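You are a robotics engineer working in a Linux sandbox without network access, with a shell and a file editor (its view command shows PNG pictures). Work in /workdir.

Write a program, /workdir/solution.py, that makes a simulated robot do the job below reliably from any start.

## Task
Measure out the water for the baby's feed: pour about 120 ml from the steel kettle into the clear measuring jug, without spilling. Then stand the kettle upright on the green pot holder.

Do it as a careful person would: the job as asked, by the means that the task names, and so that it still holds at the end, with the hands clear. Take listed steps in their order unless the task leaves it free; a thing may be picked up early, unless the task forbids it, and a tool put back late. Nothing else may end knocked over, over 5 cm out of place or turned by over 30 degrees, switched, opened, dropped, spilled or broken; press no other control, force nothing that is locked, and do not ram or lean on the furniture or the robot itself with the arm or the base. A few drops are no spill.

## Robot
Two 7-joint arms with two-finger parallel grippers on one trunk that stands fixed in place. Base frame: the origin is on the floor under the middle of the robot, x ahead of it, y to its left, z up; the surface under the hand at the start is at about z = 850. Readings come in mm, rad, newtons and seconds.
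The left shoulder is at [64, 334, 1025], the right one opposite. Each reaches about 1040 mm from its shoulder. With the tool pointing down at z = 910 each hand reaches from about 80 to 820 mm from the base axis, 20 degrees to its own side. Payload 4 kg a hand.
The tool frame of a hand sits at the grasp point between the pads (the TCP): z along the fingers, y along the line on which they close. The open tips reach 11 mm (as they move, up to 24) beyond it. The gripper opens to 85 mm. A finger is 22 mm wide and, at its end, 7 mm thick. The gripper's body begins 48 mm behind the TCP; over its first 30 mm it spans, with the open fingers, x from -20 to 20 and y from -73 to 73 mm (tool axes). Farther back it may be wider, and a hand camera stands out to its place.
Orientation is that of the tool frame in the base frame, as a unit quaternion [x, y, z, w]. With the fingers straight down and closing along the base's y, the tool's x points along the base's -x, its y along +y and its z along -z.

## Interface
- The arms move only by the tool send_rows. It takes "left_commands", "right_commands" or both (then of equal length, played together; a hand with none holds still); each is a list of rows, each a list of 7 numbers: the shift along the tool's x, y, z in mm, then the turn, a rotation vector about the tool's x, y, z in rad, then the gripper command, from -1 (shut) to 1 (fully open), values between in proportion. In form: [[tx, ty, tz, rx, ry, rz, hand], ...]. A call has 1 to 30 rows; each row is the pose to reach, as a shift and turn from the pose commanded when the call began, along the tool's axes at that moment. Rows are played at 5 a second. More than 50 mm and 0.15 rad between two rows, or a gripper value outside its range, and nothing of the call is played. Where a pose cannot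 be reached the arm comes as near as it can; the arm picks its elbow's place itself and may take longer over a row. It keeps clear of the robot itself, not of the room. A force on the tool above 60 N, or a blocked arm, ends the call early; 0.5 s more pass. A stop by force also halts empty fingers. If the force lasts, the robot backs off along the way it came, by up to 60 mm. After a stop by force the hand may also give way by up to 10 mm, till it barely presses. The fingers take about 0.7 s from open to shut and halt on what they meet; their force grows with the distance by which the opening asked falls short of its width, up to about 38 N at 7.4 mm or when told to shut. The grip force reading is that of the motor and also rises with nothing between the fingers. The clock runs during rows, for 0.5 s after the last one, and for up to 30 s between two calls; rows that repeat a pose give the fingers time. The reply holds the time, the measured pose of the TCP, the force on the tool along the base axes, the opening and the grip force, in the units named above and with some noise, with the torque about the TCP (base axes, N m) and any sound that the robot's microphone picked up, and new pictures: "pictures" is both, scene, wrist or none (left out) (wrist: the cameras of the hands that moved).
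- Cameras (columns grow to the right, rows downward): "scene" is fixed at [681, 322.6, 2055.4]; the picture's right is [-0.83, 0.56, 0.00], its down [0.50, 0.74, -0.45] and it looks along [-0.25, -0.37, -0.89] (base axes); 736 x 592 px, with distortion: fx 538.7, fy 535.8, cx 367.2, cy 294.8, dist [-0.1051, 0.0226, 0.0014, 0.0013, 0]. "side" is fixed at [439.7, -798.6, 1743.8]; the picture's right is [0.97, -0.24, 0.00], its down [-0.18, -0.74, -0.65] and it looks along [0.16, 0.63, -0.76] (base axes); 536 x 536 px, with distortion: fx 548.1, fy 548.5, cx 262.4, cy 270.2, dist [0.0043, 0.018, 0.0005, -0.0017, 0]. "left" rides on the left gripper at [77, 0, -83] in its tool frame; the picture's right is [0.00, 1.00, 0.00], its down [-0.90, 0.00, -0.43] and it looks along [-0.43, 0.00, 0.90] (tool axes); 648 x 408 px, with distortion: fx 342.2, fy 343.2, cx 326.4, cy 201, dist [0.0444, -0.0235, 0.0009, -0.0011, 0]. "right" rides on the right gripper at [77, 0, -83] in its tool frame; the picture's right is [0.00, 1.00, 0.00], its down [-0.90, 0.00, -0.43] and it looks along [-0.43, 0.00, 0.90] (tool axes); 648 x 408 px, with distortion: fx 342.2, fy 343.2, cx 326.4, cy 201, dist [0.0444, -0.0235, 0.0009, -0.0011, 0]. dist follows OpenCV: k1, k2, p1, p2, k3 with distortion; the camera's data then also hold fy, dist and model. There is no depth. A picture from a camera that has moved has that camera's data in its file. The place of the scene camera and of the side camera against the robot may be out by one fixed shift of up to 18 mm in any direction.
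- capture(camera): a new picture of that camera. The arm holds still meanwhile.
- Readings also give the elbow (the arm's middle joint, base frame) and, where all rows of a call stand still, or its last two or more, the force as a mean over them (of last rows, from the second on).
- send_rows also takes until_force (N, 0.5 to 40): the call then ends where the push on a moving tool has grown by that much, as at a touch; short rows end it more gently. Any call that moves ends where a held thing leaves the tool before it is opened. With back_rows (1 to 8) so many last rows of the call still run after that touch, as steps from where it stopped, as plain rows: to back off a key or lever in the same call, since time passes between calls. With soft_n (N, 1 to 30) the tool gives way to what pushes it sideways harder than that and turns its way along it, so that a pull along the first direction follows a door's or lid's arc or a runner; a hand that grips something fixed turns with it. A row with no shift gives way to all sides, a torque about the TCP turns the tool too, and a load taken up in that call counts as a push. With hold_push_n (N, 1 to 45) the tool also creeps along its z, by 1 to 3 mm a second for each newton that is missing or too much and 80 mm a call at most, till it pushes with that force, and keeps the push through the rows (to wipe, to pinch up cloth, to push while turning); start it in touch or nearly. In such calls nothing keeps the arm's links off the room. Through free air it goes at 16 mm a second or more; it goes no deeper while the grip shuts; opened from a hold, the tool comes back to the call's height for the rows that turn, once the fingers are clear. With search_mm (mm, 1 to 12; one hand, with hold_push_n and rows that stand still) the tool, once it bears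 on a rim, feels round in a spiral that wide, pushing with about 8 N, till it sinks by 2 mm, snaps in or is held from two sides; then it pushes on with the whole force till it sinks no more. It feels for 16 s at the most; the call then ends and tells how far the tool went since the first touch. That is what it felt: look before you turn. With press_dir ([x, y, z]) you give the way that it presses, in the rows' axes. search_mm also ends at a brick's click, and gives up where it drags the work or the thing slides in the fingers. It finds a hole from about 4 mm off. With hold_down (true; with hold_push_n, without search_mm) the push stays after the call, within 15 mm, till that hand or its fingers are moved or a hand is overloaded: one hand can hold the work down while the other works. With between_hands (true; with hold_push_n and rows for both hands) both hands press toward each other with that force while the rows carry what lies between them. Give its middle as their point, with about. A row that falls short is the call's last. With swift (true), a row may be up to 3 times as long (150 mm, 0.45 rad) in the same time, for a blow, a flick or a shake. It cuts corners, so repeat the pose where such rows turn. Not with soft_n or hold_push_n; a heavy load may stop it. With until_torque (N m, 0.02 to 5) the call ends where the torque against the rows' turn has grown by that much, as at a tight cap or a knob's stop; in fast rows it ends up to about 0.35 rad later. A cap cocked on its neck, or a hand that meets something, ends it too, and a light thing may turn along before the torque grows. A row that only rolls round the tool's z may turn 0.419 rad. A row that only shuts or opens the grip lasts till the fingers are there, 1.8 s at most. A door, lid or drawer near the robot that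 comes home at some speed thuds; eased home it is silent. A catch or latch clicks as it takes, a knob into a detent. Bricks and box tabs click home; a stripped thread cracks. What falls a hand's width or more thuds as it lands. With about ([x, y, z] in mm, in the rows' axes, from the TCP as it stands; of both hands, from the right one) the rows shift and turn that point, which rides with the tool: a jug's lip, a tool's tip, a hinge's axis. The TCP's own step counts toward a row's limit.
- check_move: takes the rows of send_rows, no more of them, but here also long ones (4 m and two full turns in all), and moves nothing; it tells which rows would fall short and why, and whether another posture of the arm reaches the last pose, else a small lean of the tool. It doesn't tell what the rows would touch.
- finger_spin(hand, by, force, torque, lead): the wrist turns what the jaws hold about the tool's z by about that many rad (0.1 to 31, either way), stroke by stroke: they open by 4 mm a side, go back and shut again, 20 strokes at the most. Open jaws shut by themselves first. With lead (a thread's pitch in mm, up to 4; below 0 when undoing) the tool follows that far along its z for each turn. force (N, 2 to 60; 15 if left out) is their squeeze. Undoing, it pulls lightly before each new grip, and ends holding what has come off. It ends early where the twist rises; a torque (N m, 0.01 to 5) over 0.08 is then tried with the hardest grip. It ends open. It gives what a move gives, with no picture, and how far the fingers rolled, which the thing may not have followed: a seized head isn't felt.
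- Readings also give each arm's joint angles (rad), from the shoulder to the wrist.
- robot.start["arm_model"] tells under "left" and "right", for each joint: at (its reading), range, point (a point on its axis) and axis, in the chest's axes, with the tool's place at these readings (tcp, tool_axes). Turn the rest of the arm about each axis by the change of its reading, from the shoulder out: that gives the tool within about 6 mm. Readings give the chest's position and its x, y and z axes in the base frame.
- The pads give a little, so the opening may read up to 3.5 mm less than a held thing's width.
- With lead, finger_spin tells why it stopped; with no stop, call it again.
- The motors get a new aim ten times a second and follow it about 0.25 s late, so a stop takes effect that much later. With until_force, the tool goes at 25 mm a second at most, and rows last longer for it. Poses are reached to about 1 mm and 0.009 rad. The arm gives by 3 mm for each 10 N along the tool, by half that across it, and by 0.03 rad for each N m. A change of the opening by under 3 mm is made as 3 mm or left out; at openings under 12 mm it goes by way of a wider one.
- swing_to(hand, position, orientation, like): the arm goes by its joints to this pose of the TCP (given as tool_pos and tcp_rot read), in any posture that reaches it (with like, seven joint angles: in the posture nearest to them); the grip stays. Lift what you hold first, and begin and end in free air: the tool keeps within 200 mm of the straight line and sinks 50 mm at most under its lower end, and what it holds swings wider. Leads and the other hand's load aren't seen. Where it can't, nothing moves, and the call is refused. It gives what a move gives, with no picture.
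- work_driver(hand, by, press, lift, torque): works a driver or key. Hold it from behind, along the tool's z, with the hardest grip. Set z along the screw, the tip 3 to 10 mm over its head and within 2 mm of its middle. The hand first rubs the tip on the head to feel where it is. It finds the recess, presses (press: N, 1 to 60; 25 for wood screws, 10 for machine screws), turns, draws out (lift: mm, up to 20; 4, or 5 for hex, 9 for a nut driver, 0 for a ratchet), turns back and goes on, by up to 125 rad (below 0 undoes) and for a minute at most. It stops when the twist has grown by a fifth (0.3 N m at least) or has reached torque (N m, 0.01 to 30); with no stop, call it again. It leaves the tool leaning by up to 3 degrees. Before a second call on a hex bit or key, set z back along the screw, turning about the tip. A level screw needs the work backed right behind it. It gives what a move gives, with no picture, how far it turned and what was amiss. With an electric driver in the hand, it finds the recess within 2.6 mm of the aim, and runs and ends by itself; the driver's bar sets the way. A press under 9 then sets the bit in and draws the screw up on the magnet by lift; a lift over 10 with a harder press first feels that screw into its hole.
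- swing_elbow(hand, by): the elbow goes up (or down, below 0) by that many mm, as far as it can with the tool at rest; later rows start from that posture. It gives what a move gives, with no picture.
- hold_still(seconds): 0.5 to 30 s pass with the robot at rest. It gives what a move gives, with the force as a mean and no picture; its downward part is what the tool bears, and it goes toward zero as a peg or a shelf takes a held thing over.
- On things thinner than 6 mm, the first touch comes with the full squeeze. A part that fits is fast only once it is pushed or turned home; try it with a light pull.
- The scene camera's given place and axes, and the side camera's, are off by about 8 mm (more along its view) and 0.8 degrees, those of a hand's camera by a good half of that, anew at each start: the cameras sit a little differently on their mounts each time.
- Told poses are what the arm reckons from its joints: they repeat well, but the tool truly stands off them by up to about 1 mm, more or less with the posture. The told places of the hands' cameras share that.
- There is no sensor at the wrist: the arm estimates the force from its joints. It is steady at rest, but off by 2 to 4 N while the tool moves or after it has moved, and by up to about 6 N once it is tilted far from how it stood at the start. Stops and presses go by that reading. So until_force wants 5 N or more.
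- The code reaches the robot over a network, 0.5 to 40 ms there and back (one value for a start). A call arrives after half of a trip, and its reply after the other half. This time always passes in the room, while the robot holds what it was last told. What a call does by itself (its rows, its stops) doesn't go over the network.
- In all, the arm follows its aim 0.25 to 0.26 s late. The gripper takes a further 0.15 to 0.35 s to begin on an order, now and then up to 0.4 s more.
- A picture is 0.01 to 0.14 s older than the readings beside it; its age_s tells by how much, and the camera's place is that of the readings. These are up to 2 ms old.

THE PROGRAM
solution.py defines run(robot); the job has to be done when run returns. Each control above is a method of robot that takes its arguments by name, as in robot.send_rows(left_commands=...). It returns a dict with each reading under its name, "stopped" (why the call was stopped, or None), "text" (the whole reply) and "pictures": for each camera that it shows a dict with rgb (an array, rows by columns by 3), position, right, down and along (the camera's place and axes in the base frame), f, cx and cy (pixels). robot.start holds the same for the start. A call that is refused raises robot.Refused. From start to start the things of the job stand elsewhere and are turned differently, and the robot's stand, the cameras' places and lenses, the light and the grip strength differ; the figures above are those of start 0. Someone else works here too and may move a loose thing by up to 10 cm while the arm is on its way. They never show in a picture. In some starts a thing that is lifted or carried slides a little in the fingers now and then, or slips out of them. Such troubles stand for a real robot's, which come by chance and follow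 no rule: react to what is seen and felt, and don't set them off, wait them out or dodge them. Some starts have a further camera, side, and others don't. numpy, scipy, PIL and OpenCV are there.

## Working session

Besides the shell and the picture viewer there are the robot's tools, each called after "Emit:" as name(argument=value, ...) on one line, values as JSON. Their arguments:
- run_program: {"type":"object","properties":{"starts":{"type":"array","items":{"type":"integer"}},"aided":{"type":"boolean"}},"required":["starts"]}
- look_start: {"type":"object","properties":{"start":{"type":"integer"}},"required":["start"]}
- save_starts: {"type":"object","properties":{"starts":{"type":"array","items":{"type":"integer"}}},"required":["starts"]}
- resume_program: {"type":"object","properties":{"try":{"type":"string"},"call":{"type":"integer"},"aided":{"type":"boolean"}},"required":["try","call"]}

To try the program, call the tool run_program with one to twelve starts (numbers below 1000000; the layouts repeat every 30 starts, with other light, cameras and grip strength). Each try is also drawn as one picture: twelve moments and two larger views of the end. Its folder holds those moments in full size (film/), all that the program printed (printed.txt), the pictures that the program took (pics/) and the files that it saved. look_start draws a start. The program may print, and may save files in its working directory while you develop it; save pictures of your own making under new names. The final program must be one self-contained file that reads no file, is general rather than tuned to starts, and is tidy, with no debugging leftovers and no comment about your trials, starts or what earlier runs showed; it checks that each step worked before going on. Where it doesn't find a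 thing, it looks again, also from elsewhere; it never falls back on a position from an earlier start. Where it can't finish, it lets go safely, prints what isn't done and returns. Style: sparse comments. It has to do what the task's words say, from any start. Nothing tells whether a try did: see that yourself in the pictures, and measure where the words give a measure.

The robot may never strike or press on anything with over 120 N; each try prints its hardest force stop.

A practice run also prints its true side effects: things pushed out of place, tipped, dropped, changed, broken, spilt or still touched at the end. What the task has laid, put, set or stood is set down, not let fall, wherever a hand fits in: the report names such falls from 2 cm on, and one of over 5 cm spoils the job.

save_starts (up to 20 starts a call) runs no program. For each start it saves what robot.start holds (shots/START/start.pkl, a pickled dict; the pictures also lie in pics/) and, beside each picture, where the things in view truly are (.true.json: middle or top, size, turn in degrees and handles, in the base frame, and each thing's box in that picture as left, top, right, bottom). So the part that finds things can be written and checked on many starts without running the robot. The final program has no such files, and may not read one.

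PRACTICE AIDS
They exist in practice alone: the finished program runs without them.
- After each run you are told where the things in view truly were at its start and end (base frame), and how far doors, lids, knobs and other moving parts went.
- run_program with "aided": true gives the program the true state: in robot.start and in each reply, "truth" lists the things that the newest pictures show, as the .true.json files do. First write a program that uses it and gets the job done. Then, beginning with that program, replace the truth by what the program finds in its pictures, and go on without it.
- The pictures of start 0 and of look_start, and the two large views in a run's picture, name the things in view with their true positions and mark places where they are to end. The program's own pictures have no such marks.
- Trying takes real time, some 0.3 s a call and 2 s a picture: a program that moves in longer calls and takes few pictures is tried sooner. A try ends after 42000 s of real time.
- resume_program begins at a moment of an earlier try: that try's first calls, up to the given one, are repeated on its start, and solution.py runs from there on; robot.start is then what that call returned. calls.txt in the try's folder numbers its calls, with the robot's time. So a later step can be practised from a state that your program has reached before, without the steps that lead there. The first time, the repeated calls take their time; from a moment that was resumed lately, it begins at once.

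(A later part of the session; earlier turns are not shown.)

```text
352.0 #217 > put_on_holder
352.0 #219   track 0.83 tilt 13.7 gap 40.0 seen rot [0 0 0] lip [ 0 -1 -1] foot [ 0 -1 0] | true rot [0 0 0] lip [ 3 2 -3] foot [ 4 2 -2] grip [-0.  6.  7.] 2.1s
364.1 #223   travel put_on_holder left 38 ('0.0', [621.95, 447.77, 3.67]) 0.4s
369.2 #225   travel put_on_holder right 80 ('1.1', np.float64(4.974188368183839)) 0.1s
370.7 #227   find locate 648 0.88 holder [624. 442.] -123 err [-2. -1.  0.] 0.1s
372.4 #229   find locate 648 0.89 holder [624. 442.] -33 err [-2. -1.  0.] 0.1s
372.4 #229 > land 12.0
372.4 #232   track 0.61 tilt -7.1 gap 35.5 seen rot [ 2 -3 6] lip [ -3 -27 -8] foot [ 5 -14 -5] | true rot [ 2 -3 4] lip [ -1 -17 -10] foot [ 7 -6 -7] grip [-0.  6.  7.] 2.9s
378.1 #236   track 0.78 tilt -0.0 gap 35.5 seen rot [ 1 0 -2] lip [ 2 6 -1] foot [ 0 5 -2] | true rot [ 0 0 -3] lip [ 4 13 -3] foot [ 4 9 -3] grip [ 1. 11.  5.] 2.8s
381.9 #238   find locate 648 0.47 holder [624. 440.] 57 err [-2. -3.  0.] 0.1s
385.8 #238 STOP send_rows stopped in row 16 (left hand): the force on the tool changed by as much as was asked; the commanded pose now lies on the row's line, as far along as t
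385.8 #239   released; tool z 971.0 1223.5
397.7 #244   travel rest right 1 ('0.0', None) 0.0s
397.7 #244 > search kettle
399.7 #245   travel search left 302 ('0.0', np.float64(3.141592653589793)) 0.1s
399.7 #246   find locate 648 0.75 kettle [631. 436.] -151 err [4. 3. 2.] 2.2s
403.3 #248   find locate 648 0.75 kettle [631. 436.] -151 err [4. 3. 2.] 2.1s
403.3 #249   find locate 648 0.34 holder [628. 449.] -33 err [ 2.  7. -0.] 0.2s
407.0 #251   find locate 648 0.34 holder [628. 450.] 58 err [2. 8. 1.] 0.1s
418.3 #255   travel rest left 1 ('0.0', None) 0.0s
The jug holds about 128 ml.
418.3 #255 calls 256 cpu 153

start 85: the program ran to its end; ended at 473 s after 277 calls; force stops 0; side effects: none; picture: runs/023_start85/film.png
truly, at the start (base frame, mm): electric kettle middle [952.0, -193.0, 946.0], turned -121.0 degrees; measuring jug middle [564.0, -21.0, 922.0], turned -12.0 degrees; pot holder middle [612.0, 476.0, 856.0], turned -65.0 degrees
truly, at the end (base frame, mm): electric kettle middle [621.0, 450.0, 957.0], turned -47.0 degrees; measuring jug middle [564.0, -21.0, 922.0], turned -12.0 degrees; pot holder middle [613.0, 476.0, 856.0], turned -64.0 degrees; kitchen scale tare button middle [345.0, -684.0, 869.0], slid to -0.0 (shut 0.0, open 2.0); kettle lid middle [602.0, 471.0, 1045.0], turned to -0.0 degrees (shut 0.0, open 80.0); kitchen scale middle [400.0, -770.0, 859.0], turned 180.0 degrees; tea towel middle [119.0, -792.0, 869.0], its own corners [[84.0, -684.0, 851.0], [16.0, -801.0, 851.0], [277.0, -794.0, 851.0], [177.0, -764.0, 873.0]], 20% lying open; timer dial middle [260.0, -950.0, 898.0], turned to 0.0 degrees (shut 0.0, open 355.0); kettle switch middle [673.0, 392.0, 1050.0], turned to 0.0 degrees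 (shut 0.0, open 12.0)
truly, parts that move: kitchen scale tare button slides from 0 (shut) to 2 (open) mm: -0 at the start, -0 to -0 on the way, -0 at the end; timer dial turns from 0 (shut) to 355 (open) degrees: 0 at the start, 0 to 0 on the way, 0 at the end; kettle lid turns from 0 (shut) to 80 (open) degrees: -0 at the start, -0 to -0 on the way, -0 at the end; kettle switch turns from 0 (shut) to 12 (open) degrees: 0 at the start, 0 to 0 on the way, 0 at the end
381.9 #228 > take_kettle
381.9 #228   plan_grasp 23 1.1 2.6s
397.7 #232   travel rest right 1 ('0.0', None) 0.0s
404.2 #234   travel take_kettle left 23 ('1.3', ('left', 1, np.float64(0.3839724354387525))) 0.1s
404.2 #234 > reach left
404.2 #235   find locate 648 0.59 kettle [ 639. -170.] -139 err [ 3. -2.  0.] 1.1s
404.2 #237   find marks 736 0.82 kettle [ 637. -172.] -138 err [-0. -4.  1.] 0.6s
404.2 #237   find marks 536 0.77 kettle [ 635. -169.] -139 err [-2. -1. -0.] 0.6s
410.0 #241   find marks 736 0.82 kettle [ 637. -172.] -138 err [-0. -4.  1.] 0.6s
410.0 #241   find marks 536 0.77 kettle [ 635. -169.] -139 err [-2. -1. -0.] 0.6s
418.9 #244   shut 26.0 42.3
425.4 #249   track 0.80 tilt -2.5 gap 24.4 seen rot [-1 2 2] lip [ 3 -6 4] foot [-2 -5 3] | true rot [0 0 1] lip [ 2 -7 -2] foot [ 1 -5 -3] grip [0. 0. 0.] 1.8s
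425.4 #249 > put_on_holder
425.4 #251   track 0.80 tilt -4.0 gap 24.4 seen rot [0 0 0] lip [ 0 -1 0] foot [0 0 0] | true rot [ 1 -1 -1] lip [-1 -1 -6] foot [ 3 1 -5] grip [-0.  0.  1.] 2.1s
434.0 #253   travel put_on_holder left 86 ('0.0', [600.32, 467.08, 5.5]) 0.4s
434.0 #253   travel put_on_holder right 0 None 0.0s
435.6 #255   find locate 736 0.34 holder [603. 468.] 117 err [-1. -4.  2.] 0.2s
435.6 #256   find locate 536 0.96 holder [600. 468.] -64 err [-3. -4.  1.] 0.2s
435.6 #256 > land 12.0
435.6 #258   track 0.73 tilt -1.1 gap 23.9 seen rot [ 1 -1 -1] lip [3 0 2] foot [7 0 4] | true rot [ 1 -1 -1] lip [ 0 2 -4] foot [ 3 3 -2] grip [-0.  0.  1.] 2.1s
441.3 #261   track 0.73 tilt -0.0 gap 23.9 seen rot [-1 2 2] lip [-2 -1 0] foot [-7 0 -2] | true rot [ 0 0 -1] lip [-3 5 -6] foot [-4 3 -7] grip [-5.  3. -6.] 1.8s
443.9 #263   find locate 736 0.56 holder [597. 475.] 114 err [-6.  3. -1.] 0.2s
445.6 #265   find locate 736 0.54 holder [598. 474.] -66 err [-6.  2. -1.] 0.2s
449.5 #265 STOP send_rows stopped in row 16 (left hand): the force on the tool changed by as much as was asked; the commanded pose now lies on the row's line, as far along as t
449.5 #266   released; tool z 968.1 1193.8
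456.3 #269 > search kettle
458.7 #270   travel search left 311 ('0.0', np.float64(4.1887902047863905)) 0.1s
458.7 #271   find locate 648 0.72 kettle [601. 470.] -48 err [-1. -0. -1.] 2.1s
458.7 #272   find locate 648 0.41 holder [600. 465.] 26 err [-4. -7. -0.] 0.2s
462.4 #274   find locate 648 0.41 holder [600. 465.] -64 err [-4. -6. -0.] 0.2s
472.9 #277   travel rest left 1 ('0.0', None) 0.0s
The jug holds about 119 ml.
472.9 #277 calls 278 cpu 169

start 88: the program ran to its end; ended at 406 s after 242 calls; force stops 0; side effects: none; picture: runs/023_start88/film.png
truly, at the start (base frame, mm): electric kettle middle [690.0, -369.0, 946.0], turned 180.0 degrees; measuring jug middle [590.0, 126.0, 922.0], turned 103.0 degrees; pot holder middle [617.0, 349.0, 856.0], turned -95.0 degrees; kettle switch middle [610.0, -368.0, 1038.0], turned to 0.0 degrees (shut 0.0, open 12.0); kitchen scale tare button middle [345.0, -734.0, 869.0], slid to -0.0 (shut 0.0, open 2.0); kitchen scale middle [400.0, -820.0, 859.0], turned 180.0 degrees
truly, at the end (base frame, mm): electric kettle middle [579.0, 345.0, 957.0], turned -166.0 degrees; measuring jug middle [590.0, 126.0, 922.0], turned 103.0 degrees; pot holder middle [619.0, 348.0, 856.0], turned -95.0 degrees; kitchen scale tare button middle [345.0, -734.0, 869.0], slid to -0.0 (shut 0.0, open 2.0); kettle switch middle [500.0, 326.0, 1047.0], turned to 0.0 degrees (shut 0.0, open 12.0); kitchen scale middle [400.0, -820.0, 859.0], turned 180.0 degrees; kettle lid middle [604.0, 352.0, 1045.0], turned to -0.0 degrees (shut 0.0, open 80.0); tea towel middle [119.0, -842.0, 869.0], its own corners [[84.0, -734.0, 851.0], [16.0, -851.0, 851.0], [277.0, -844.0, 851.0], [177.0, -814.0, 873.0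]], 20% lying open
truly, parts that move: kettle switch turns from 0 (shut) to 12 (open) degrees: 0 at the start, 0 to 0 on the way, 0 at the end; kitchen scale tare button slides from 0 (shut) to 2 (open) mm: -0 at the start, -0 to -0 on the way, -0 at the end; kettle lid turns from 0 (shut) to 80 (open) degrees: -0 at the start, -0 to -0 on the way, -0 at the end
89 > search kettle
305.6 #190   travel search right 264 ('0.0', np.float64(3.141592653589793)) 0.1s
305.6 #191   find locate 648 0.82 kettle [663. -78.] -120 err [ 3. -1.  0.] 2.0s
305.6 #191 > take_kettle
305.6 #191   plan_grasp 22 1.5 2.5s
318.9 #194   travel rest right 1 ('0.0', None) 0.0s
326.5 #197   travel take_kettle left 22 ('1.7', ('left', 1, np.float64(0.3839724354387525))) 0.1s
326.5 #197 > reach left
326.5 #198   find locate 648 0.70 kettle [663. -78.] -120 err [ 3. -1.  0.] 1.1s
326.5 #200   find marks 736 0.81 kettle [662. -78.] -120 err [ 2. -1.  0.] 0.6s
326.5 #200   find marks 536 0.77 kettle [662. -76.] -120 err [ 2.  1. -0.] 0.7s
332.8 #204   find marks 736 0.80 kettle [662. -78.] -120 err [ 2. -1.  0.] 0.7s
332.8 #204   find marks 536 0.77 kettle [662. -76.] -120 err [ 2.  1. -0.] 0.7s
342.4 #207   shut 26.0 40.6
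348.6 #212   track 0.78 tilt 0.0 gap 26.0 seen rot [1 0 1] lip [ 3 -5 2] foot [ 1 -1 2] | true rot [1 1 0] lip [ 4 -5 2] foot [ 1 -3 0] grip [0. 0. 0.] 2.0s
348.6 #212 > put_on_holder
348.6 #214   track 0.78 tilt 0.0 gap 26.0 seen rot [1 1 0] lip [ 2 -4 3] foot [1 0 2] | true rot [1 1 0] lip [ 3 -4 1] foot [ 1 -2 0] grip [0. 0. 0.] 2.0s
365.4 #219   travel put_on_holder left 41 ('0.0', [607.08, 344.7, 3.4]) 0.4s
368.4 #220   travel put_on_holder right 104 ('1.0', np.float64(4.974188368183839)) 0.1s
370.0 #222   find locate 648 0.83 holder [606. 350.] 174 err [-2.  0. -1.] 0.2s
370.0 #222 > land 12.0
370.0 #225   track 0.68 tilt -0.0 gap 26.0 seen rot [ 6 2 -1] lip [3 1 2] foot [-3 17 0] | true rot [ 3 1 -2] lip [4 0 5] foot [-1 6 3] grip [0. 0. 0.] 2.8s
375.2 #229   track 0.63 tilt 0.0 gap 26.0 seen rot [-2 0 -1] lip [ 1 4 12] foot [ 0 -5 12] | true rot [-2 -1 -1] lip [1 0 3] foot [ 3 -7 5] grip [-0. -3.  6.] 3.1s
379.6 #231   find locate 648 0.55 holder [606. 348.] -6 err [-1. -2. -1.] 0.1s
383.4 #231 STOP send_rows stopped in row 15 (left hand): the force on the tool changed by as much as was asked; the commanded pose now lies on the row's line, as far along as t
383.4 #232   released; tool z 961.9 1240.0
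393.9 #236   travel rest right 1 ('0.0', None) 0.0s
393.9 #236 > search kettle
395.5 #237   travel search left 314 ('0.0', np.float64(2.6179938779914944)) 0.1s
395.5 #238   find locate 648 0.69 kettle [604. 350.] -165 err [-2. -2.  1.] 2.1s
395.5 #239   find locate 648 0.44 holder [603. 350.] 85 err [-7.  1. -0.] 0.2s
406.1 #242   travel rest left 1 ('0.0', None) 0.0s
The jug holds about 133 ml.
406.1 #242 calls 243 cpu 146

start 89: the program ran to its end; ended at 430 s after 260 calls; force stops 0; side effects: none; picture: runs/023_start89/film.png
truly, at the start (base frame, mm): electric kettle middle [848.0, -343.0, 946.0], turned -105.0 degrees; measuring jug middle [620.0, -81.0, 922.0], turned -47.0 degrees; pot holder middle [795.0, 330.0, 856.0], turned -168.0 degrees; kitchen scale tare button middle [395.0, -784.0, 869.0], slid to -0.0 (shut 0.0, open 2.0)
truly, at the end (base frame, mm): electric kettle middle [772.0, 317.0, 957.0], turned -119.0 degrees; measuring jug middle [620.0, -81.0, 922.0], turned -47.0 degrees; pot holder middle [795.0, 330.0, 856.0], turned -168.0 degrees; kitchen scale tare button middle [395.0, -784.0, 869.0], slid to -0.0 (shut 0.0, open 2.0); kitchen scale middle [450.0, -870.0, 859.0], turned 180.0 degrees; tea towel middle [169.0, -892.0, 869.0], its own corners [[134.0, -784.0, 851.0], [66.0, -901.0, 851.0], [327.0, -894.0, 851.0], [227.0, -864.0, 873.0]], 20% lying open
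truly, parts that move: kitchen scale tare button slides from 0 (shut) to 2 (open) mm: -0 at the start, -0 to -0 on the way, -0 at the end; kettle lid turns from 0 (shut) to 80 (open) degrees: -0 at the start, -0 to -0 on the way, -0 at the end; kettle switch turns from 0 (shut) to 12 (open) degrees: 0 at the start, 0 to 0 on the way, 0 at the end; timer dial turns from 0 (shut) to 355 (open) degrees: 0 at the start, 0 to 0 on the way, 0 at the end
1 ('0.0', None) 0.0s
351.2 #212   travel take_kettle left 19 ('2.2', ('left', 1, np.float64(0.20943951023931956))) 0.1s
351.2 #212 > reach left
351.2 #213   find locate 648 0.60 kettle [ 660. -261.] -165 err [ 2. -4. -0.] 1.1s
351.2 #215   find marks 736 0.80 kettle [ 659. -261.] -165 err [ 0. -4. -0.] 0.7s
351.2 #215   find marks 536 0.72 kettle [ 659. -263.] -166 err [ 1. -6. -1.] 0.6s
357.4 #219   find marks 736 0.80 kettle [ 659. -261.] -165 err [ 0. -4. -0.] 0.7s
357.4 #219   find marks 536 0.72 kettle [ 659. -263.] -166 err [ 1. -6. -1.] 0.7s
366.7 #222   shut 26.4 35.8
373.6 #227   track 0.82 tilt -0.0 gap 26.4 seen rot [-1 2 0] lip [4 1 7] foot [-3 0 4] | true rot [0 1 0] lip [ 2 -3 3] foot [ 0 -2 2] grip [0. 0. 0.] 2.2s
373.6 #227 > put_on_holder
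373.6 #229   track 0.83 tilt -2.2 gap 26.4 seen rot [0 0 0] lip [0 0 0] foot [0 0 0] | true rot [ 1 -2 0] lip [-1 -4 -4] foot [ 3 -3 -2] grip [-1. -2.  1.] 2.2s
381.9 #231   travel put_on_holder left 67 ('0.0', [798.58, 339.5, 4.19]) 0.4s
387.1 #233   travel put_on_holder right 40 ('1.3', np.float64(4.71238898038469)) 0.1s
388.6 #235   find locate 648 0.88 holder [791. 339.] -78 err [-2. -1.  0.] 0.1s
390.3 #237   find locate 648 0.88 holder [791. 339.] 102 err [-2. -0. -0.] 0.2s
390.3 #237 > land 12.0
390.3 #240   track 0.77 tilt 0.9 gap 26.8 seen rot [-1 -1 1] lip [ 0 -3 2] foot [ 2 -5 3] | true rot [ 0 -1 1] lip [-1 -7 -3] foot [ 3 -7 -1] grip [-1. -2.  1.] 3.3s
395.9 #244   track 0.79 tilt -0.0 gap 26.8 seen rot [ 0 -1 1] lip [-1 -2 0] foot [ 2 -1 2] | true rot [-1 -1 1] lip [ 0 -7 -3] foot [ 3 -8 -2] grip [-1. -2.  1.] 3.2s
400.1 #246   find locate 648 0.42 holder [794. 338.] -169 err [ 1. -2. -1.] 0.1s
400.1 #247   find locate 736 0.49 holder [804. 339.] -169 err [11. -0. -1.] 0.2s
402.0 #249   find locate 736 0.49 holder [803. 339.] -79 err [10. -1. -1.] 0.2s
406.3 #249 STOP send_rows stopped in row 18 (left hand): the force on the tool changed by as much as was asked; the commanded pose now lies on the row's line, as far along as t
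406.3 #250   released; tool z 967.6 1155.2
419.8 #255   travel rest right 1 ('0.0', None) 0.0s
419.8 #255 > search kettle
424.6 #257   travel search left 220 ('0.0', np.float64(2.8797932657906435)) 0.1s
424.6 #258   find locate 648 0.77 kettle [790. 341.] -119 err [ 5. -0.  0.] 2.1s
424.6 #259   find locate 648 0.18 holder [786. 347.] 91 err [ -7.   7. -11.] 0.2s
430.1 #260   travel rest left 1 ('0.0', None) 0.0s
The jug holds about 129 ml.
430.1 #260 calls 261 cpu 154
```

```bash
cd /workdir; ls; ls runs | tail -15; wc -l src/*; cat build.sh; cat dev/aid.py
```

```text
build.sh
dev
pics
runs
shots
show.py
solution.py
src
start0
021_start55
021_start57
022_start46
023_start63
023_start65
023_start70
023_start71
023_start72
023_start74
023_start77
023_start79
023_start82
023_start85
023_start88
023_start89
  193 src/a_geom.py
   98 src/b_view.py
  162 src/c_find.py
   74 src/d_level.py
  100 src/e_room.py
  368 src/f_plan.py
   84 src/g_body.py
  473 src/h_job.py
 1552 total
cd /workdir; cat src/[a-y]_*.py "$@" > solution.py


import pickle, traceback, time, sys, functools
np.set_printoptions(precision=1, suppress=True, linewidth=170)
LOG=[]; TRUTH={}; CLOCK=[0]; STACK=[]; JOB=[]
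def say(*a): print('%.1f'%CLOCK[0],'#%d'%(len(LOG)-1),*a)
class Spy:
    def __init__(s,r):
        s.r=r; s.start=r.start; s.Refused=r.Refused; s.note('start',r.start)
    def note(s,n,r):
        CLOCK[0]=r.get('clock',CLOCK[0])
        for t in r.get('truth',[]):
            o=TRUTH.get(t['name'])
            if o and 'foot_top_z' in t and o['foot_top_z'][0]<864 and t['foot_top_z'][0]<864 and np.hypot(*np.subtract(t['centre'],o['centre'])[:2])>8: say('MOVED',t['name'],o['centre'],o['yaw'],t['centre'],t['yaw'],n)
            TRUTH[t['name']]=t
        c=dict(r)
        if 'pictures' in r and n!='start':
            c['pictures']={k:{**p,'rgb':cv2.imencode(*(('.png',np.asarray(p['rgb'])) if k in OTHER else ('.jpg',np.asarray(p['rgb']),[1,93])))[1].tobytes()} for k,p in r['pictures'].items()}
        if JOB: c['job']=dict(hold=tuple(JOB[0].hold) if JOB[0].hold else None,aim=dict(JOB[0].body.aim),places=dict(JOB[0].room.places),corr={k:v.copy() for k,v in JOB[0].body.correction.items()})
        if r.get('stopped'): say('STOP',n,r['stopped'][:150])
        LOG.append(['/'.join(STACK),n,c,dict(TRUTH)]); return r
    def __getattr__(s,n):
        def call(**k):
            try: return s.note(n,getattr(s.r,n)(**k))
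            except s.r.Refused as e: say('REFUSED',n,str(e)[:200]); raise
        return call
def AID(name):
    n,d={'kettle':('electric kettle',27.5),'jug':('measuring jug',14.5),'holder':('pot holder',0)}[name]
    t=TRUTH.get(n)
    if t: a=t['yaw']*DEG; return np.r_[np.array(t['centre'][:2])-(d*heading(a)[:2] if d else 9.5*heading(a+np.pi/2)[:2]),a]
def show_place(name,p):
    t=AID(name); o='%s %s %.0f'%(name,np.round(p[:2]),wrap(p[2])/DEG)
    if t is not None: d=p-t; d[2]=(wrap(4*d[2])/4 if name=='holder' else wrap(d[2]))/DEG; o+=' err %s'%d.round()
    return o
from scipy.optimize import least_squares
def true_pose(T):
    k=T['electric kettle']; A=[(27.5,0,96.5),(123.2,0,105)]; B=[k['centre'],k['handles'][0]]
    for n,p in(('kettle switch',(106.5,.3,188.3)),('kettle lid',(.2,.3,185.3))):
        if n in T: A.append(p); B.append(T[n]['centre'])
    A,B=np.array(A,float),np.array(B,float)
    def f(x):
        R=Rotation.from_euler('ZYX',x[3:]).as_matrix()
        return np.r_[(x[:3]+A@R.T-B).ravel(),(np.arccos(R[2,2])/DEG-k['tilt'])*.7,wrap(x[3]-k['yaw']*DEG)/DEG*.7*np.cos(x[4]),x[5]*2]
    x=least_squares(f,np.r_[B[0],k['yaw']*DEG,-k['tilt']*DEG,0.01]).x
    return x[:3],Rotation.from_euler('ZYX',x[3:]).as_matrix()
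def state(e,t):
    d=compose(inverse(e),t); P=np.array([LIP,[0,0,0],GRIP_POINT]); w=(placed(t,P)-placed(e,P))@rot_z(place_of(e)[2])
    return ('rot %s lip %s foot %s'%((Rotation.from_matrix(d[1]).as_rotvec()/DEG).round().astype(int),*w[:2].round().astype(int))).replace('  ',' ')
def hook(owner,name,after=None,loud=False):
    f=owner[name] if isinstance(owner,dict) else getattr(owner,name)
    def g(*a,**k):
        STACK.append(name); t=time.process_time()
        if loud: say('>',name,*[x for x in a if isinstance(x,(str,int,float))])
        try: r=f(*a,**k)
        finally: STACK.pop()
        if after:
            try: after(r,time.process_time()-t,*a,**k)
            except Exception as e: say('hook',name,repr(e))
        return r
    if isinstance(owner,dict): owner[name]=g
    else: setattr(owner,name,g)
def _track(r,dt,views,expected):
    j=JOB[0]; T={}
    for x in LOG[-len(views):]: T.update({t['name']:t for t in x[2].get('truth',[])})
    o='  track %.2f tilt %.1f gap %.1f seen %s'%(r[1],j.tilt()/DEG,j.body.gap(j.hold.hand),state(expected,r[0]))
    if 'electric kettle' in T: o+=' | true '+state(expected,true_pose(T))
    say(o,'grip',(handle_grip(j.hold)[0]-GRIP_POINT).round(),'%.1fs'%dt)
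G=globals()
hook(G,'track',_track)
hook(G,'find',lambda r,dt,v,name,*a,**k:say('  find',STACK[-1],v.rgb.shape[1],'%.2f'%r[1],show_place(name,r[0]),'%.1fs'%dt))
hook(G,'fixed_correction',lambda r,dt,v,s:say('  correction',len(s),r[:3],r[3:]/DEG))
for n in 'plan_grasp plan_tow staging_legs'.split(): hook(G,n,lambda r,dt,*a,n=n:say(' ',n,len(r),'%.1f %.1fs'%(r[0].cost if r else 99,dt)))
for n in 'orient take_kettle tow_kettle pour put_aside put_on_holder land back_off give_up search seek_flow sip reach'.split(): hook(Job,n,loud=True)
for n in 'overview locate marks spot refit watch rest withdraw holder_moved set_up_gauge'.split(): hook(Job,n)
hook(Job,'travel',lambda r,dt,j,h,legs:say('  travel',STACK[-1] if STACK else '',h,len(legs),r and ('%.1f'%r.cost,r.choice[:3] if isinstance(r.choice,Hold) else r.choice if r.choice is None or np.isscalar(r.choice) else [np.round(x,2).tolist() for x in r.choice if not isinstance(x,str) and not(isinstance(x,tuple) and len(x)==2)]),'%.1fs'%dt))
hook(Body,'swing',lambda r,dt,b,h,*a:r and say('  SWING',h,r))
hook(Body,'grip',lambda r,dt,b,h,o,*a:o==SHUT and say('  shut',b.gap(h),b.readings[h+'_grip_force']))
hook(Gauge,'read',lambda r,dt,*a:say('  READ %.0f ml at %.1f'%(-1 if r is None else r,JOB[0].tilt()/DEG if JOB[0].hold else 0)))
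hook(Gauge,'glare',lambda r,dt,*a:say('  glare %.2f'%r))
hook(G,'jug_as_seen',lambda r,dt,v,p:say('  as seen %.2f'%r[1],(r[0][0]-standing(p)[0]).round(),show_place('jug',p)))
hook(Job,'release',lambda r,dt,j:say('  released; tool z',JOB[0].body.readings['left_tool_pos'][2],JOB[0].body.readings['right_tool_pos'][2]))
hook(Gauge,'speckle',lambda r,dt,*a:say('  speckle %.3f'%r))
hook(Job,'__init__',lambda r,dt,j,*a:JOB.append(j))
_run=run
def run(robot):
    try: _run(Spy(robot))
    except Exception: traceback.print_exc(file=sys.stdout)
    say('calls',len(LOG),'cpu %.0f'%time.process_time())
    pickle.dump(LOG,open('log.pkl','wb'))
```

```bash
cd /workdir; cat src/h_job.py
```

```text
# ---------------------------------------------------------------- the job

REST = {hand: np.array([0.85 * np.sign(SHOULDER[hand][1]), -0.2, 0, 1.7, 0, 1.1, 0]) * JOINT_SIGN[hand]
        for hand in SHOULDER}
THREADING, PINCHING = 58.0, 80.0
SIP_BACK = 7 * DEG
ML_PER_DEG = 24
ENOUGH_ML = TARGET_ML - 4
ATTEMPTS = 10


class Arms:
    """Moves the arms through the room, and keeps track of the things and of how the kettle is held."""

    def __init__(self, robot):
        self.body, self.room = Body(robot), Room()
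        self.oriented, self.hold, self.held_gap = False, None, 0.0

    def grip(self, hand):
        return handle_grip(self.hold) if self.hold and self.hold.hand == hand else None

    def sweep(self, hand, trail=()):
        return Sweep(hand, np.array([self.body.joints(hand), *trail]), self.grip(hand))

    def route(self, hand, legs):
        """The best (leg, joints on the way) to the beginning of one of these legs, or None."""
        joints, other = self.body.joints(hand), self.sweep(OTHER[hand])
        legs = sorted(legs, key=lambda leg: leg.cost + 0.2 * np.abs(leg.trail[0] - joints).max())
        nearest = sorted(legs, key=lambda leg: np.linalg.norm(leg.trail[0] - joints))
        for some, detours in ((legs[:40], 4), (legs[:40], 12), (nearest[:40], 12), (legs[:400], 3), (nearest[:20], 60)):
            cost, leg, trail = plan_swing(self.room, hand, joints, some, self.grip(hand), detours, other)
            if cost < HOPELESS:
                return leg, trail

    def travel(self, hand, legs):
        """Swings the arm to the beginning of one of these legs and returns that leg, or None if there is no way."""
        fault = None
        for _ in range(3):
            route = self.route(hand, legs)
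            if not route:
                break
            leg, trail = route
            fault = self.body.swing(hand, trail, 0.45 if self.grip(hand) else 0.9)
            if not fault:
                return leg
            if self.hold:
                self.feel()
            legs = [other for other in legs if other is not leg] or legs
        if fault:
            raise Trouble(f"the {hand} arm did not get there ({fault})")

    def rest(self, *hands):
        for hand in sorted(hands, key=lambda hand: -abs(self.body.tool(hand)[0][1])):
            if not self.grip(hand) and np.abs(self.body.joints(hand) - REST[hand]).max() > 0.2:
                self.travel(hand, [Leg(0, None, REST[hand][None])])

    def withdraw(self, hand):
        """Lets go, and takes the hand back and up."""
        body = self.body
        depth = 75 * (body.opening[hand] < OPEN)
        if body.opening[hand] == SHUT:
            body.grip(hand, THREADING)
        body.move(hand, *way_out(body.aim[hand], depth), step=15)
        body.grip(hand, OPEN, 1)

    def spot(self, name, views):
        """The thing's place in these views: near where it was, or else anywhere."""
        near = [(self.room.places[name], 150)] if name in self.room.places else []
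        for (around, radius), view in product(near + [(350 * X, 1300)], views):
            place, match = find(view, name, around, radius, allowed=lambda places: self.room.may_stand(name, places))
            if match > GOOD_MATCH[name]:
                return place

    def overview(self):
        """Maps the room by the fixed cameras; a known place gives way only to a clearly different one."""
        room, views = self.room, self.body.fixed_views()
        for name in ("holder", "kettle", "jug"):
            place = self.spot(name, views)
            if place is not None and (name not in room.places or apart(place, room.places[name]) > 25):
                room.put(name, place)
            if name != "holder":
                room.survey(views)
        return views

    def locate(self, name, camera, around=None, radius=150, least=None):
        """Looks until the thing stands still; returns the last view, or None if it does not show."""
        last = self.room.places[name] if around is None else around
        raised = name == "kettle" and "holder" in self.room.places and apart(last, self.room.places["holder"]) < 70
        for _ in range(6):
            view = self.body.view(camera)
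            place, match = find(view, name, last, radius, HOLDER_HEIGHT * raised)
            if match < (least or GOOD_MATCH[name]):
                return None
            self.room.put(name, place)
            if apart(place, last) < 6:
                return view
            last = place
            self.body.wait(1)

    def look_at(self, name, place):
        """Takes the camera of a free hand over this place, and returns that hand."""
        choices = []
        for hand, other in OTHER.items():
            if not self.grip(hand):
                beside = self.sweep(other) if self.grip(other) else Sweep(other, REST[other][None])
                legs = Lookouts(self.room, hand, name, CLOSE_UP[name], place).beside(beside)
                if legs:
                    choices.append((legs[0].cost + apart(self.body.tool(hand)[0], place) / 1000, hand, legs))
        for _, hand, legs in sorted(choices):
            self.rest(OTHER[hand])
            if self.travel(hand, legs):
                return hand

    def leads(self, name):
        """Places to look for a thing at: its last one, what the fixed cameras show, then all over the counter."""
        if name in self.room.places:
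            yield self.room.places[name]
        self.rest(*SHOULDER)
        place = self.spot(name, self.body.fixed_views())
        if place is not None:
            yield place
        points = GRID[::6, ::6][self.room.footing[::6, ::6] > 60] * [1, 1, 0]
        yield from peaks(points, -apart(points, 500 * X), 280, 12)

    def search(self, name):
        """Places the thing from close by, and returns the hand whose camera is on it."""
        for lead in self.leads(name):
            for _ in range(3):
                hand = self.look_at(name, lead)
                if not hand or not self.locate(name, hand, lead, 260):
                    break
                if apart(self.room.places[name], lead) < 70:
                    return hand
                lead = self.room.places[name]
        raise Trouble(f"the {name} cannot be found")

    def marks(self, name, views, radius=130):
        """The thing's place in each of these views, or None."""
        fits = [find(view, name, self.room.places[name], radius) for view in views]
        return [place if match > GOOD_MATCH[name] else None for place, match in fits]

    def orient(self):
        """Finds the things, first from afar and then from close by, and aligns the fixed cameras by them."""
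        body, room = self.body, self.room
        if not room.layers:
            self.overview()
        self.rest(*SHOULDER)
        earlier = self.overview()
        for name in ("holder", "jug", "kettle"):
            self.search(name)
        self.rest(*SHOULDER)
        for camera, views in zip(body.fixed, zip(earlier, body.fixed_views())):
            sightings = []
            for name, place in room.places.items():
                then, now = self.marks(name, views, 80)
                if then is not None and now is not None and apart(then, now) < 8:
                    sightings.append(standing([now, place], MIDDLE[name])[0])
            body.correction[camera] += fixed_correction(views[1], sightings)
        self.overview()
        self.oriented = True

    def kettle(self):
        return compose(self.body.aim[self.hold.hand], inverse(handle_grip(self.hold)))

    def tilt(self):
        return np.arctan2(*self.kettle()[1][2, ::2])

    def release(self):
        self.room.put("kettle", place_of(self.kettle()))
        self.hold = None

    def feel(self):
        """The opening of the jaws tells how far they are rolled against the handle, and whether it is still there."""
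        gap = self.body.gap(self.hold.hand)
        if gap < 15:
            self.release()
            raise Trouble("the kettle has slipped out of the hand")
        if abs(gap - self.held_gap) > 0.35:
            self.hold = self.hold._replace(roll=np.interp(gap, (21.2, 21.6, 27.4, 40), (5, 8, 22, 42)) * DEG)
            self.held_gap = gap

    def refit(self, *views):
        """Looks how the kettle sits in the jaws, and allows for it if it has slid."""
        self.feel()
        expected = self.kettle()
        seen, match = track([*views, *self.body.fixed_views()], expected)
        probes = np.array([LIP, (0, 0, 0), GRIP_POINT])
        if match > 0.42 and np.linalg.norm(placed(seen, probes) - placed(expected, probes), axis=1).max() > 7:
            self.hold = self.hold._replace(slip=compose(compose(inverse(seen), expected), self.hold.slip))

    def carry(self, *kettle_poses, step=15, **options):
        self.body.move(self.hold.hand, *[compose(pose, handle_grip(self.hold)) for pose in kettle_poses],
                       step=step, **options)
        self.feel()


class Job(Arms):
    def __init__(self, robot):
        super().__init__(robot)
        self.ml, self.poured, self.regrips = 0.0, False, 0

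    def reach(self, hand, grip):
        """Shuts the jaws at this grip; False if the kettle has been moved meanwhile."""
        body, room = self.body, self.room
        planned = room.places["kettle"]
        seen = self.locate("kettle", hand)
        marks, place = self.marks("kettle", body.fixed_views()), room.places["kettle"]
        if not seen and not any(mark is not None and apart(mark, place) < 15 for mark in marks):
            raise Trouble("the kettle is not where it was")
        if apart(place, planned) > 25 or abs(wrap(place[2] - planned[2])) > 12 * DEG:
            self.search("kettle")
            return False
        _, before, at = approach(standing(place), grip)
        body.move(hand, before, step=20)
        body.wait(1)
        shifts = [apart(then, now) for then, now in zip(marks, self.marks("kettle", body.fixed_views()))
                  if then is not None and now is not None]
        if min(shifts, default=0) > 9:
            self.withdraw(hand)
            self.search("kettle")
            return False
        body.grip(hand, THREADING if threaded(grip) else PINCHING)
        body.move(hand, at, step=10, until_force=15)
        body.grip(hand, SHUT, 7)
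        if not 19 < body.gap(hand) < (35 if threaded(grip) else 50):
            raise Trouble("the jaws have missed the handle")
        return True

    def go_to_kettle(self, legs):
        for hand in dict.fromkeys(leg.choice[0] for leg in legs):
            self.rest(OTHER[hand])
            leg = self.travel(hand, [leg for leg in legs if leg.choice[0] == hand])
            if leg:
                return leg.choice

    def tow_kettle(self):
        choice = self.go_to_kettle(plan_tow(self.room, not self.poured))
        if not choice:
            raise Trouble("no hand can take the kettle where it stands")
        hand, grip, route = choice
        if self.reach(hand, grip):
            self.body.move(hand, *[compose(pose, grip) for pose in slide(route)[1:]], step=10, turn=0.06)
            self.room.put("kettle", route[-1])
            self.body.grip(hand, THREADING if threaded(grip) else PINCHING)
            self.withdraw(hand)
            self.search("kettle")

    def take_kettle(self):
        hold = self.go_to_kettle(plan_grasp(self.room, not self.poured))
        if not hold:
            self.tow_kettle()
        elif self.reach(hold.hand, handle_grip(hold)):
            self.hold, self.held_gap, place = hold, 0.0, self.room.places["kettle"]
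            self.room.remove("kettle")
            self.carry(standing(place, 25), step=4)
            self.body.wait(1)
            self.feel()
            self.carry(standing(place, CARRY_HEIGHT))
            self.refit()

    def tip(self, way, tilt, turn):
        tilts = np.linspace(self.tilt(), tilt, 2 + int(abs(tilt - self.tilt()) / 0.1))[1:]
        self.carry(*[pour_pose(self.room.places["jug"], *way, t) for t in tilts], step=12, turn=turn)

    def watch(self, gauge, eye):
        view = self.body.view(eye)
        if not gauge.jug_in_place(view):
            raise Trouble("the jug has been moved")
        return view

    def seek_flow(self, way, gauge, eye):
        """Tips the kettle step by step until the first drops show in the jug."""
        self.tip(way, 0, 0.03)
        self.tip(way, 20 * DEG, 0.04)
        view = self.watch(gauge, eye)
        grain = gauge.speckle(view)
        for _ in range(60):
            if gauge.speckle(view) > 1.7 * grain or self.tilt() > MAX_TILT:
                break
            self.refit(view)
            self.tip(way, self.tilt() + (4 if self.tilt() < 52 * DEG else 2.5) * DEG, 0.02)
            view = self.watch(gauge, eye)

    def measure(self, gauge, eye):
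        """Reads the level into self.ml, twice if it says that this is enough, and returns the view."""
        for _ in range(2):
            self.body.wait(1.5)
            view = self.watch(gauge, eye)
            level = gauge.read(view)
            if level is None or level < ENOUGH_ML:
                break
        self.ml = self.ml if level is None else level
        return view

    def sip(self, way, gauge, eye):
        """Pours in short portions and reads the level after each. Part of a portion still follows with the next."""
        tilt = self.tilt()
        for _ in range(40):
            before = self.ml
            self.tip(way, tilt - SIP_BACK, 0.05)
            view = self.measure(gauge, eye)
            if self.ml >= ENOUGH_ML or tilt > MAX_TILT + 5 * DEG:
                return
            self.refit(view)
            wanted = min(0.75 * (TARGET_ML - self.ml), 42) - np.clip((self.ml - before) / 4, -4, 10)
            tilt = min(tilt, self.tilt() + SIP_BACK) + (wanted + 3 * (self.ml < before + 3)) / ML_PER_DEG * DEG
            self.tip(way, tilt, 0.03)
            self.body.wait(2.5)

    def set_up_gauge(self, eye, lookouts):
        """Takes the free hand's camera to where it shows the jug well; None if the jug has been moved."""
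        room, planned, checked, gauge = self.room, self.room.places["jug"], False, None
        for _ in range(4):
            lookout = self.travel(eye, lookouts)
            if not lookout:
                return gauge
            self.body.wait(2)
            gauge = Gauge(self.body.view(eye), room.places["jug"], self.ml)
            if not gauge.found and not checked:
                self.search("jug")
                if apart(room.places["jug"], planned) > 12:
                    return None
                checked, gauge = True, None
            elif gauge.found and gauge.glare(GRID[disc(planned, 330) & (room.footing > 10)]) < 0.8:
                return gauge
            lookouts = [other for other in lookouts if abs(wrap(other.choice - lookout.choice)) > 20 * DEG] or lookouts
        return gauge

    def pour(self):
        room, hand = self.room, self.hold.hand
        eye, planned = OTHER[hand], room.places["jug"]
        self.rest(eye)
        lookouts = Lookouts(room, eye, "jug", POURING)
        leg = self.travel(hand, pour_legs(room, self.hold, pour_options(room), lookouts))
        gauge = leg and self.set_up_gauge(eye, lookouts.beside(self.sweep(hand, leg.trail), leg.choice[0] + np.pi))
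        if not gauge:
            return self.refit() if apart(room.places["jug"], planned) > 12 else self.put_aside()
        self.refit(gauge.before)
        if self.wants_regrip():
            return None
        try:
            self.seek_flow(leg.choice, gauge, eye)
            self.sip(leg.choice, gauge, eye)
            self.poured = True
        finally:
            self.tip_back(leg.choice)
        self.measure(gauge, eye)

    def tip_back(self, way):
        for _ in range(10):
            if self.hold and self.tilt() > 3 * DEG:
                self.tip(way, max(self.tilt() - 15 * DEG, 0), 0.05)

    def holder_moved(self, cameras):
        before = self.room.places["holder"]
        any(self.locate("holder", camera) for camera in cameras)
        return apart(self.room.places["holder"], before) > 20

    def land(self, place, height, eyes=()):
        """Lowers the kettle until it touches what is under it, and lets go."""
        body, hand = self.body, self.hold.hand
        for above in (height + 50, height + 25):
            self.refit(*map(body.view, eyes))
            self.carry(standing(place, above))
        if height and self.holder_moved([*eyes, *body.fixed]):
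            return self.carry(standing(place, CARRY_HEIGHT))
        for _ in range(4):
            left = self.kettle()[0][2] - COUNTER - height
            if not body.try_move(hand, shifted(body.aim[hand], -(left + 25) * Z), step=2, until_force=7):
                raise Trouble("the kettle has found nothing to stand on")
            self.feel()
            if self.kettle()[0][2] - COUNTER - height < 6:
                break
        self.release()
        self.withdraw(hand)
        self.rest(*eyes)
        camera = self.search("kettle")
        if height:
            self.locate("holder", camera, least=0.28)

    def put_aside(self):
        """Stands the kettle on the counter, to take it up again in another way."""
        self.rest(*SHOULDER)
        for legs in staging_legs(self.room, self.hold, place_of(self.kettle()), not self.poured):
            leg = self.travel(self.hold.hand, legs)
            if leg:
                return self.land(leg.choice, 0)
        raise Trouble("there is no place to stand the kettle")

    def put_on_holder(self):
        room, hand = self.room, self.hold.hand
        eye = OTHER[hand]
        self.rest(eye)
        self.refit()
        if self.wants_regrip():
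            return None
        leg = self.travel(hand, holder_legs(room, self.hold))
        if not leg:
            return self.put_aside()
        eyes = [eye] if self.travel(eye, Lookouts(room, eye, "holder", LANDING).beside(self.sweep(hand, leg.trail))) else []
        self.body.wait(1)
        if not self.holder_moved([*eyes, *self.body.fixed]):
            self.land((*room.places["holder"][:2], leg.choice[2]), HOLDER_HEIGHT, eyes)

    def wants_regrip(self):
        """Whether the handle has slid towards the fingertips, or far along the jaws."""
        _, across, along = handle_grip(self.hold)[0] - GRIP_POINT
        return self.regrips < 3 and (-self.hold.side * across > 10 or abs(along) > 32)

    def settled(self):
        places = self.room.places
        return self.poured and not self.hold and apart(places["kettle"], places["holder"]) < 35

    def back_off(self):
        """Gets both hands into free air, the kettle upright."""
        self.body.wait(1)
        if self.hold:
            self.feel()
            self.carry(standing(place_of(self.kettle()), CARRY_HEIGHT))
        for hand in SHOULDER:
            if not self.grip(hand):
                self.withdraw(hand)

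    def work(self):
        if not self.oriented:
            self.orient()
        elif not self.hold:
            self.search("kettle")
        for _ in range(20):
            if self.settled():
                return self.rest(*SHOULDER)
            if not self.hold:
                self.take_kettle()
            elif self.wants_regrip():
                self.regrips += 1
                self.put_aside()
            elif self.poured:
                self.put_on_holder()
            else:
                self.pour()
        raise Trouble("the job does not get on")

    def give_up(self):
        self.back_off()
        if self.hold:
            self.put_aside()
        self.rest(*SHOULDER)


def attempt(*steps):
    """Runs the steps; returns what went wrong, or None."""
    try:
        for step in steps:
            step()
    except Trouble as trouble:
        print(f"Trouble: {trouble}.")
        return str(trouble)


def run(robot):
    job = Job(robot)
    troubles = [attempt(job.work)]
    while troubles[-1] and troubles.count(troubles[-1]) < 4 and len(troubles) < ATTEMPTS:
        troubles.append(attempt(job.back_off, job.work))
    if troubles[-1] and attempt(job.give_up):
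        attempt(job.give_up)
    print(f"The jug holds about {job.ml:.0f} ml.")
    if abs(job.ml - TARGET_ML) > 15:
        print(f"Not done: that is not the {TARGET_ML} ml asked for.")
    if not job.settled():
        print("Not done: the kettle does not stand on the pot holder.")
```

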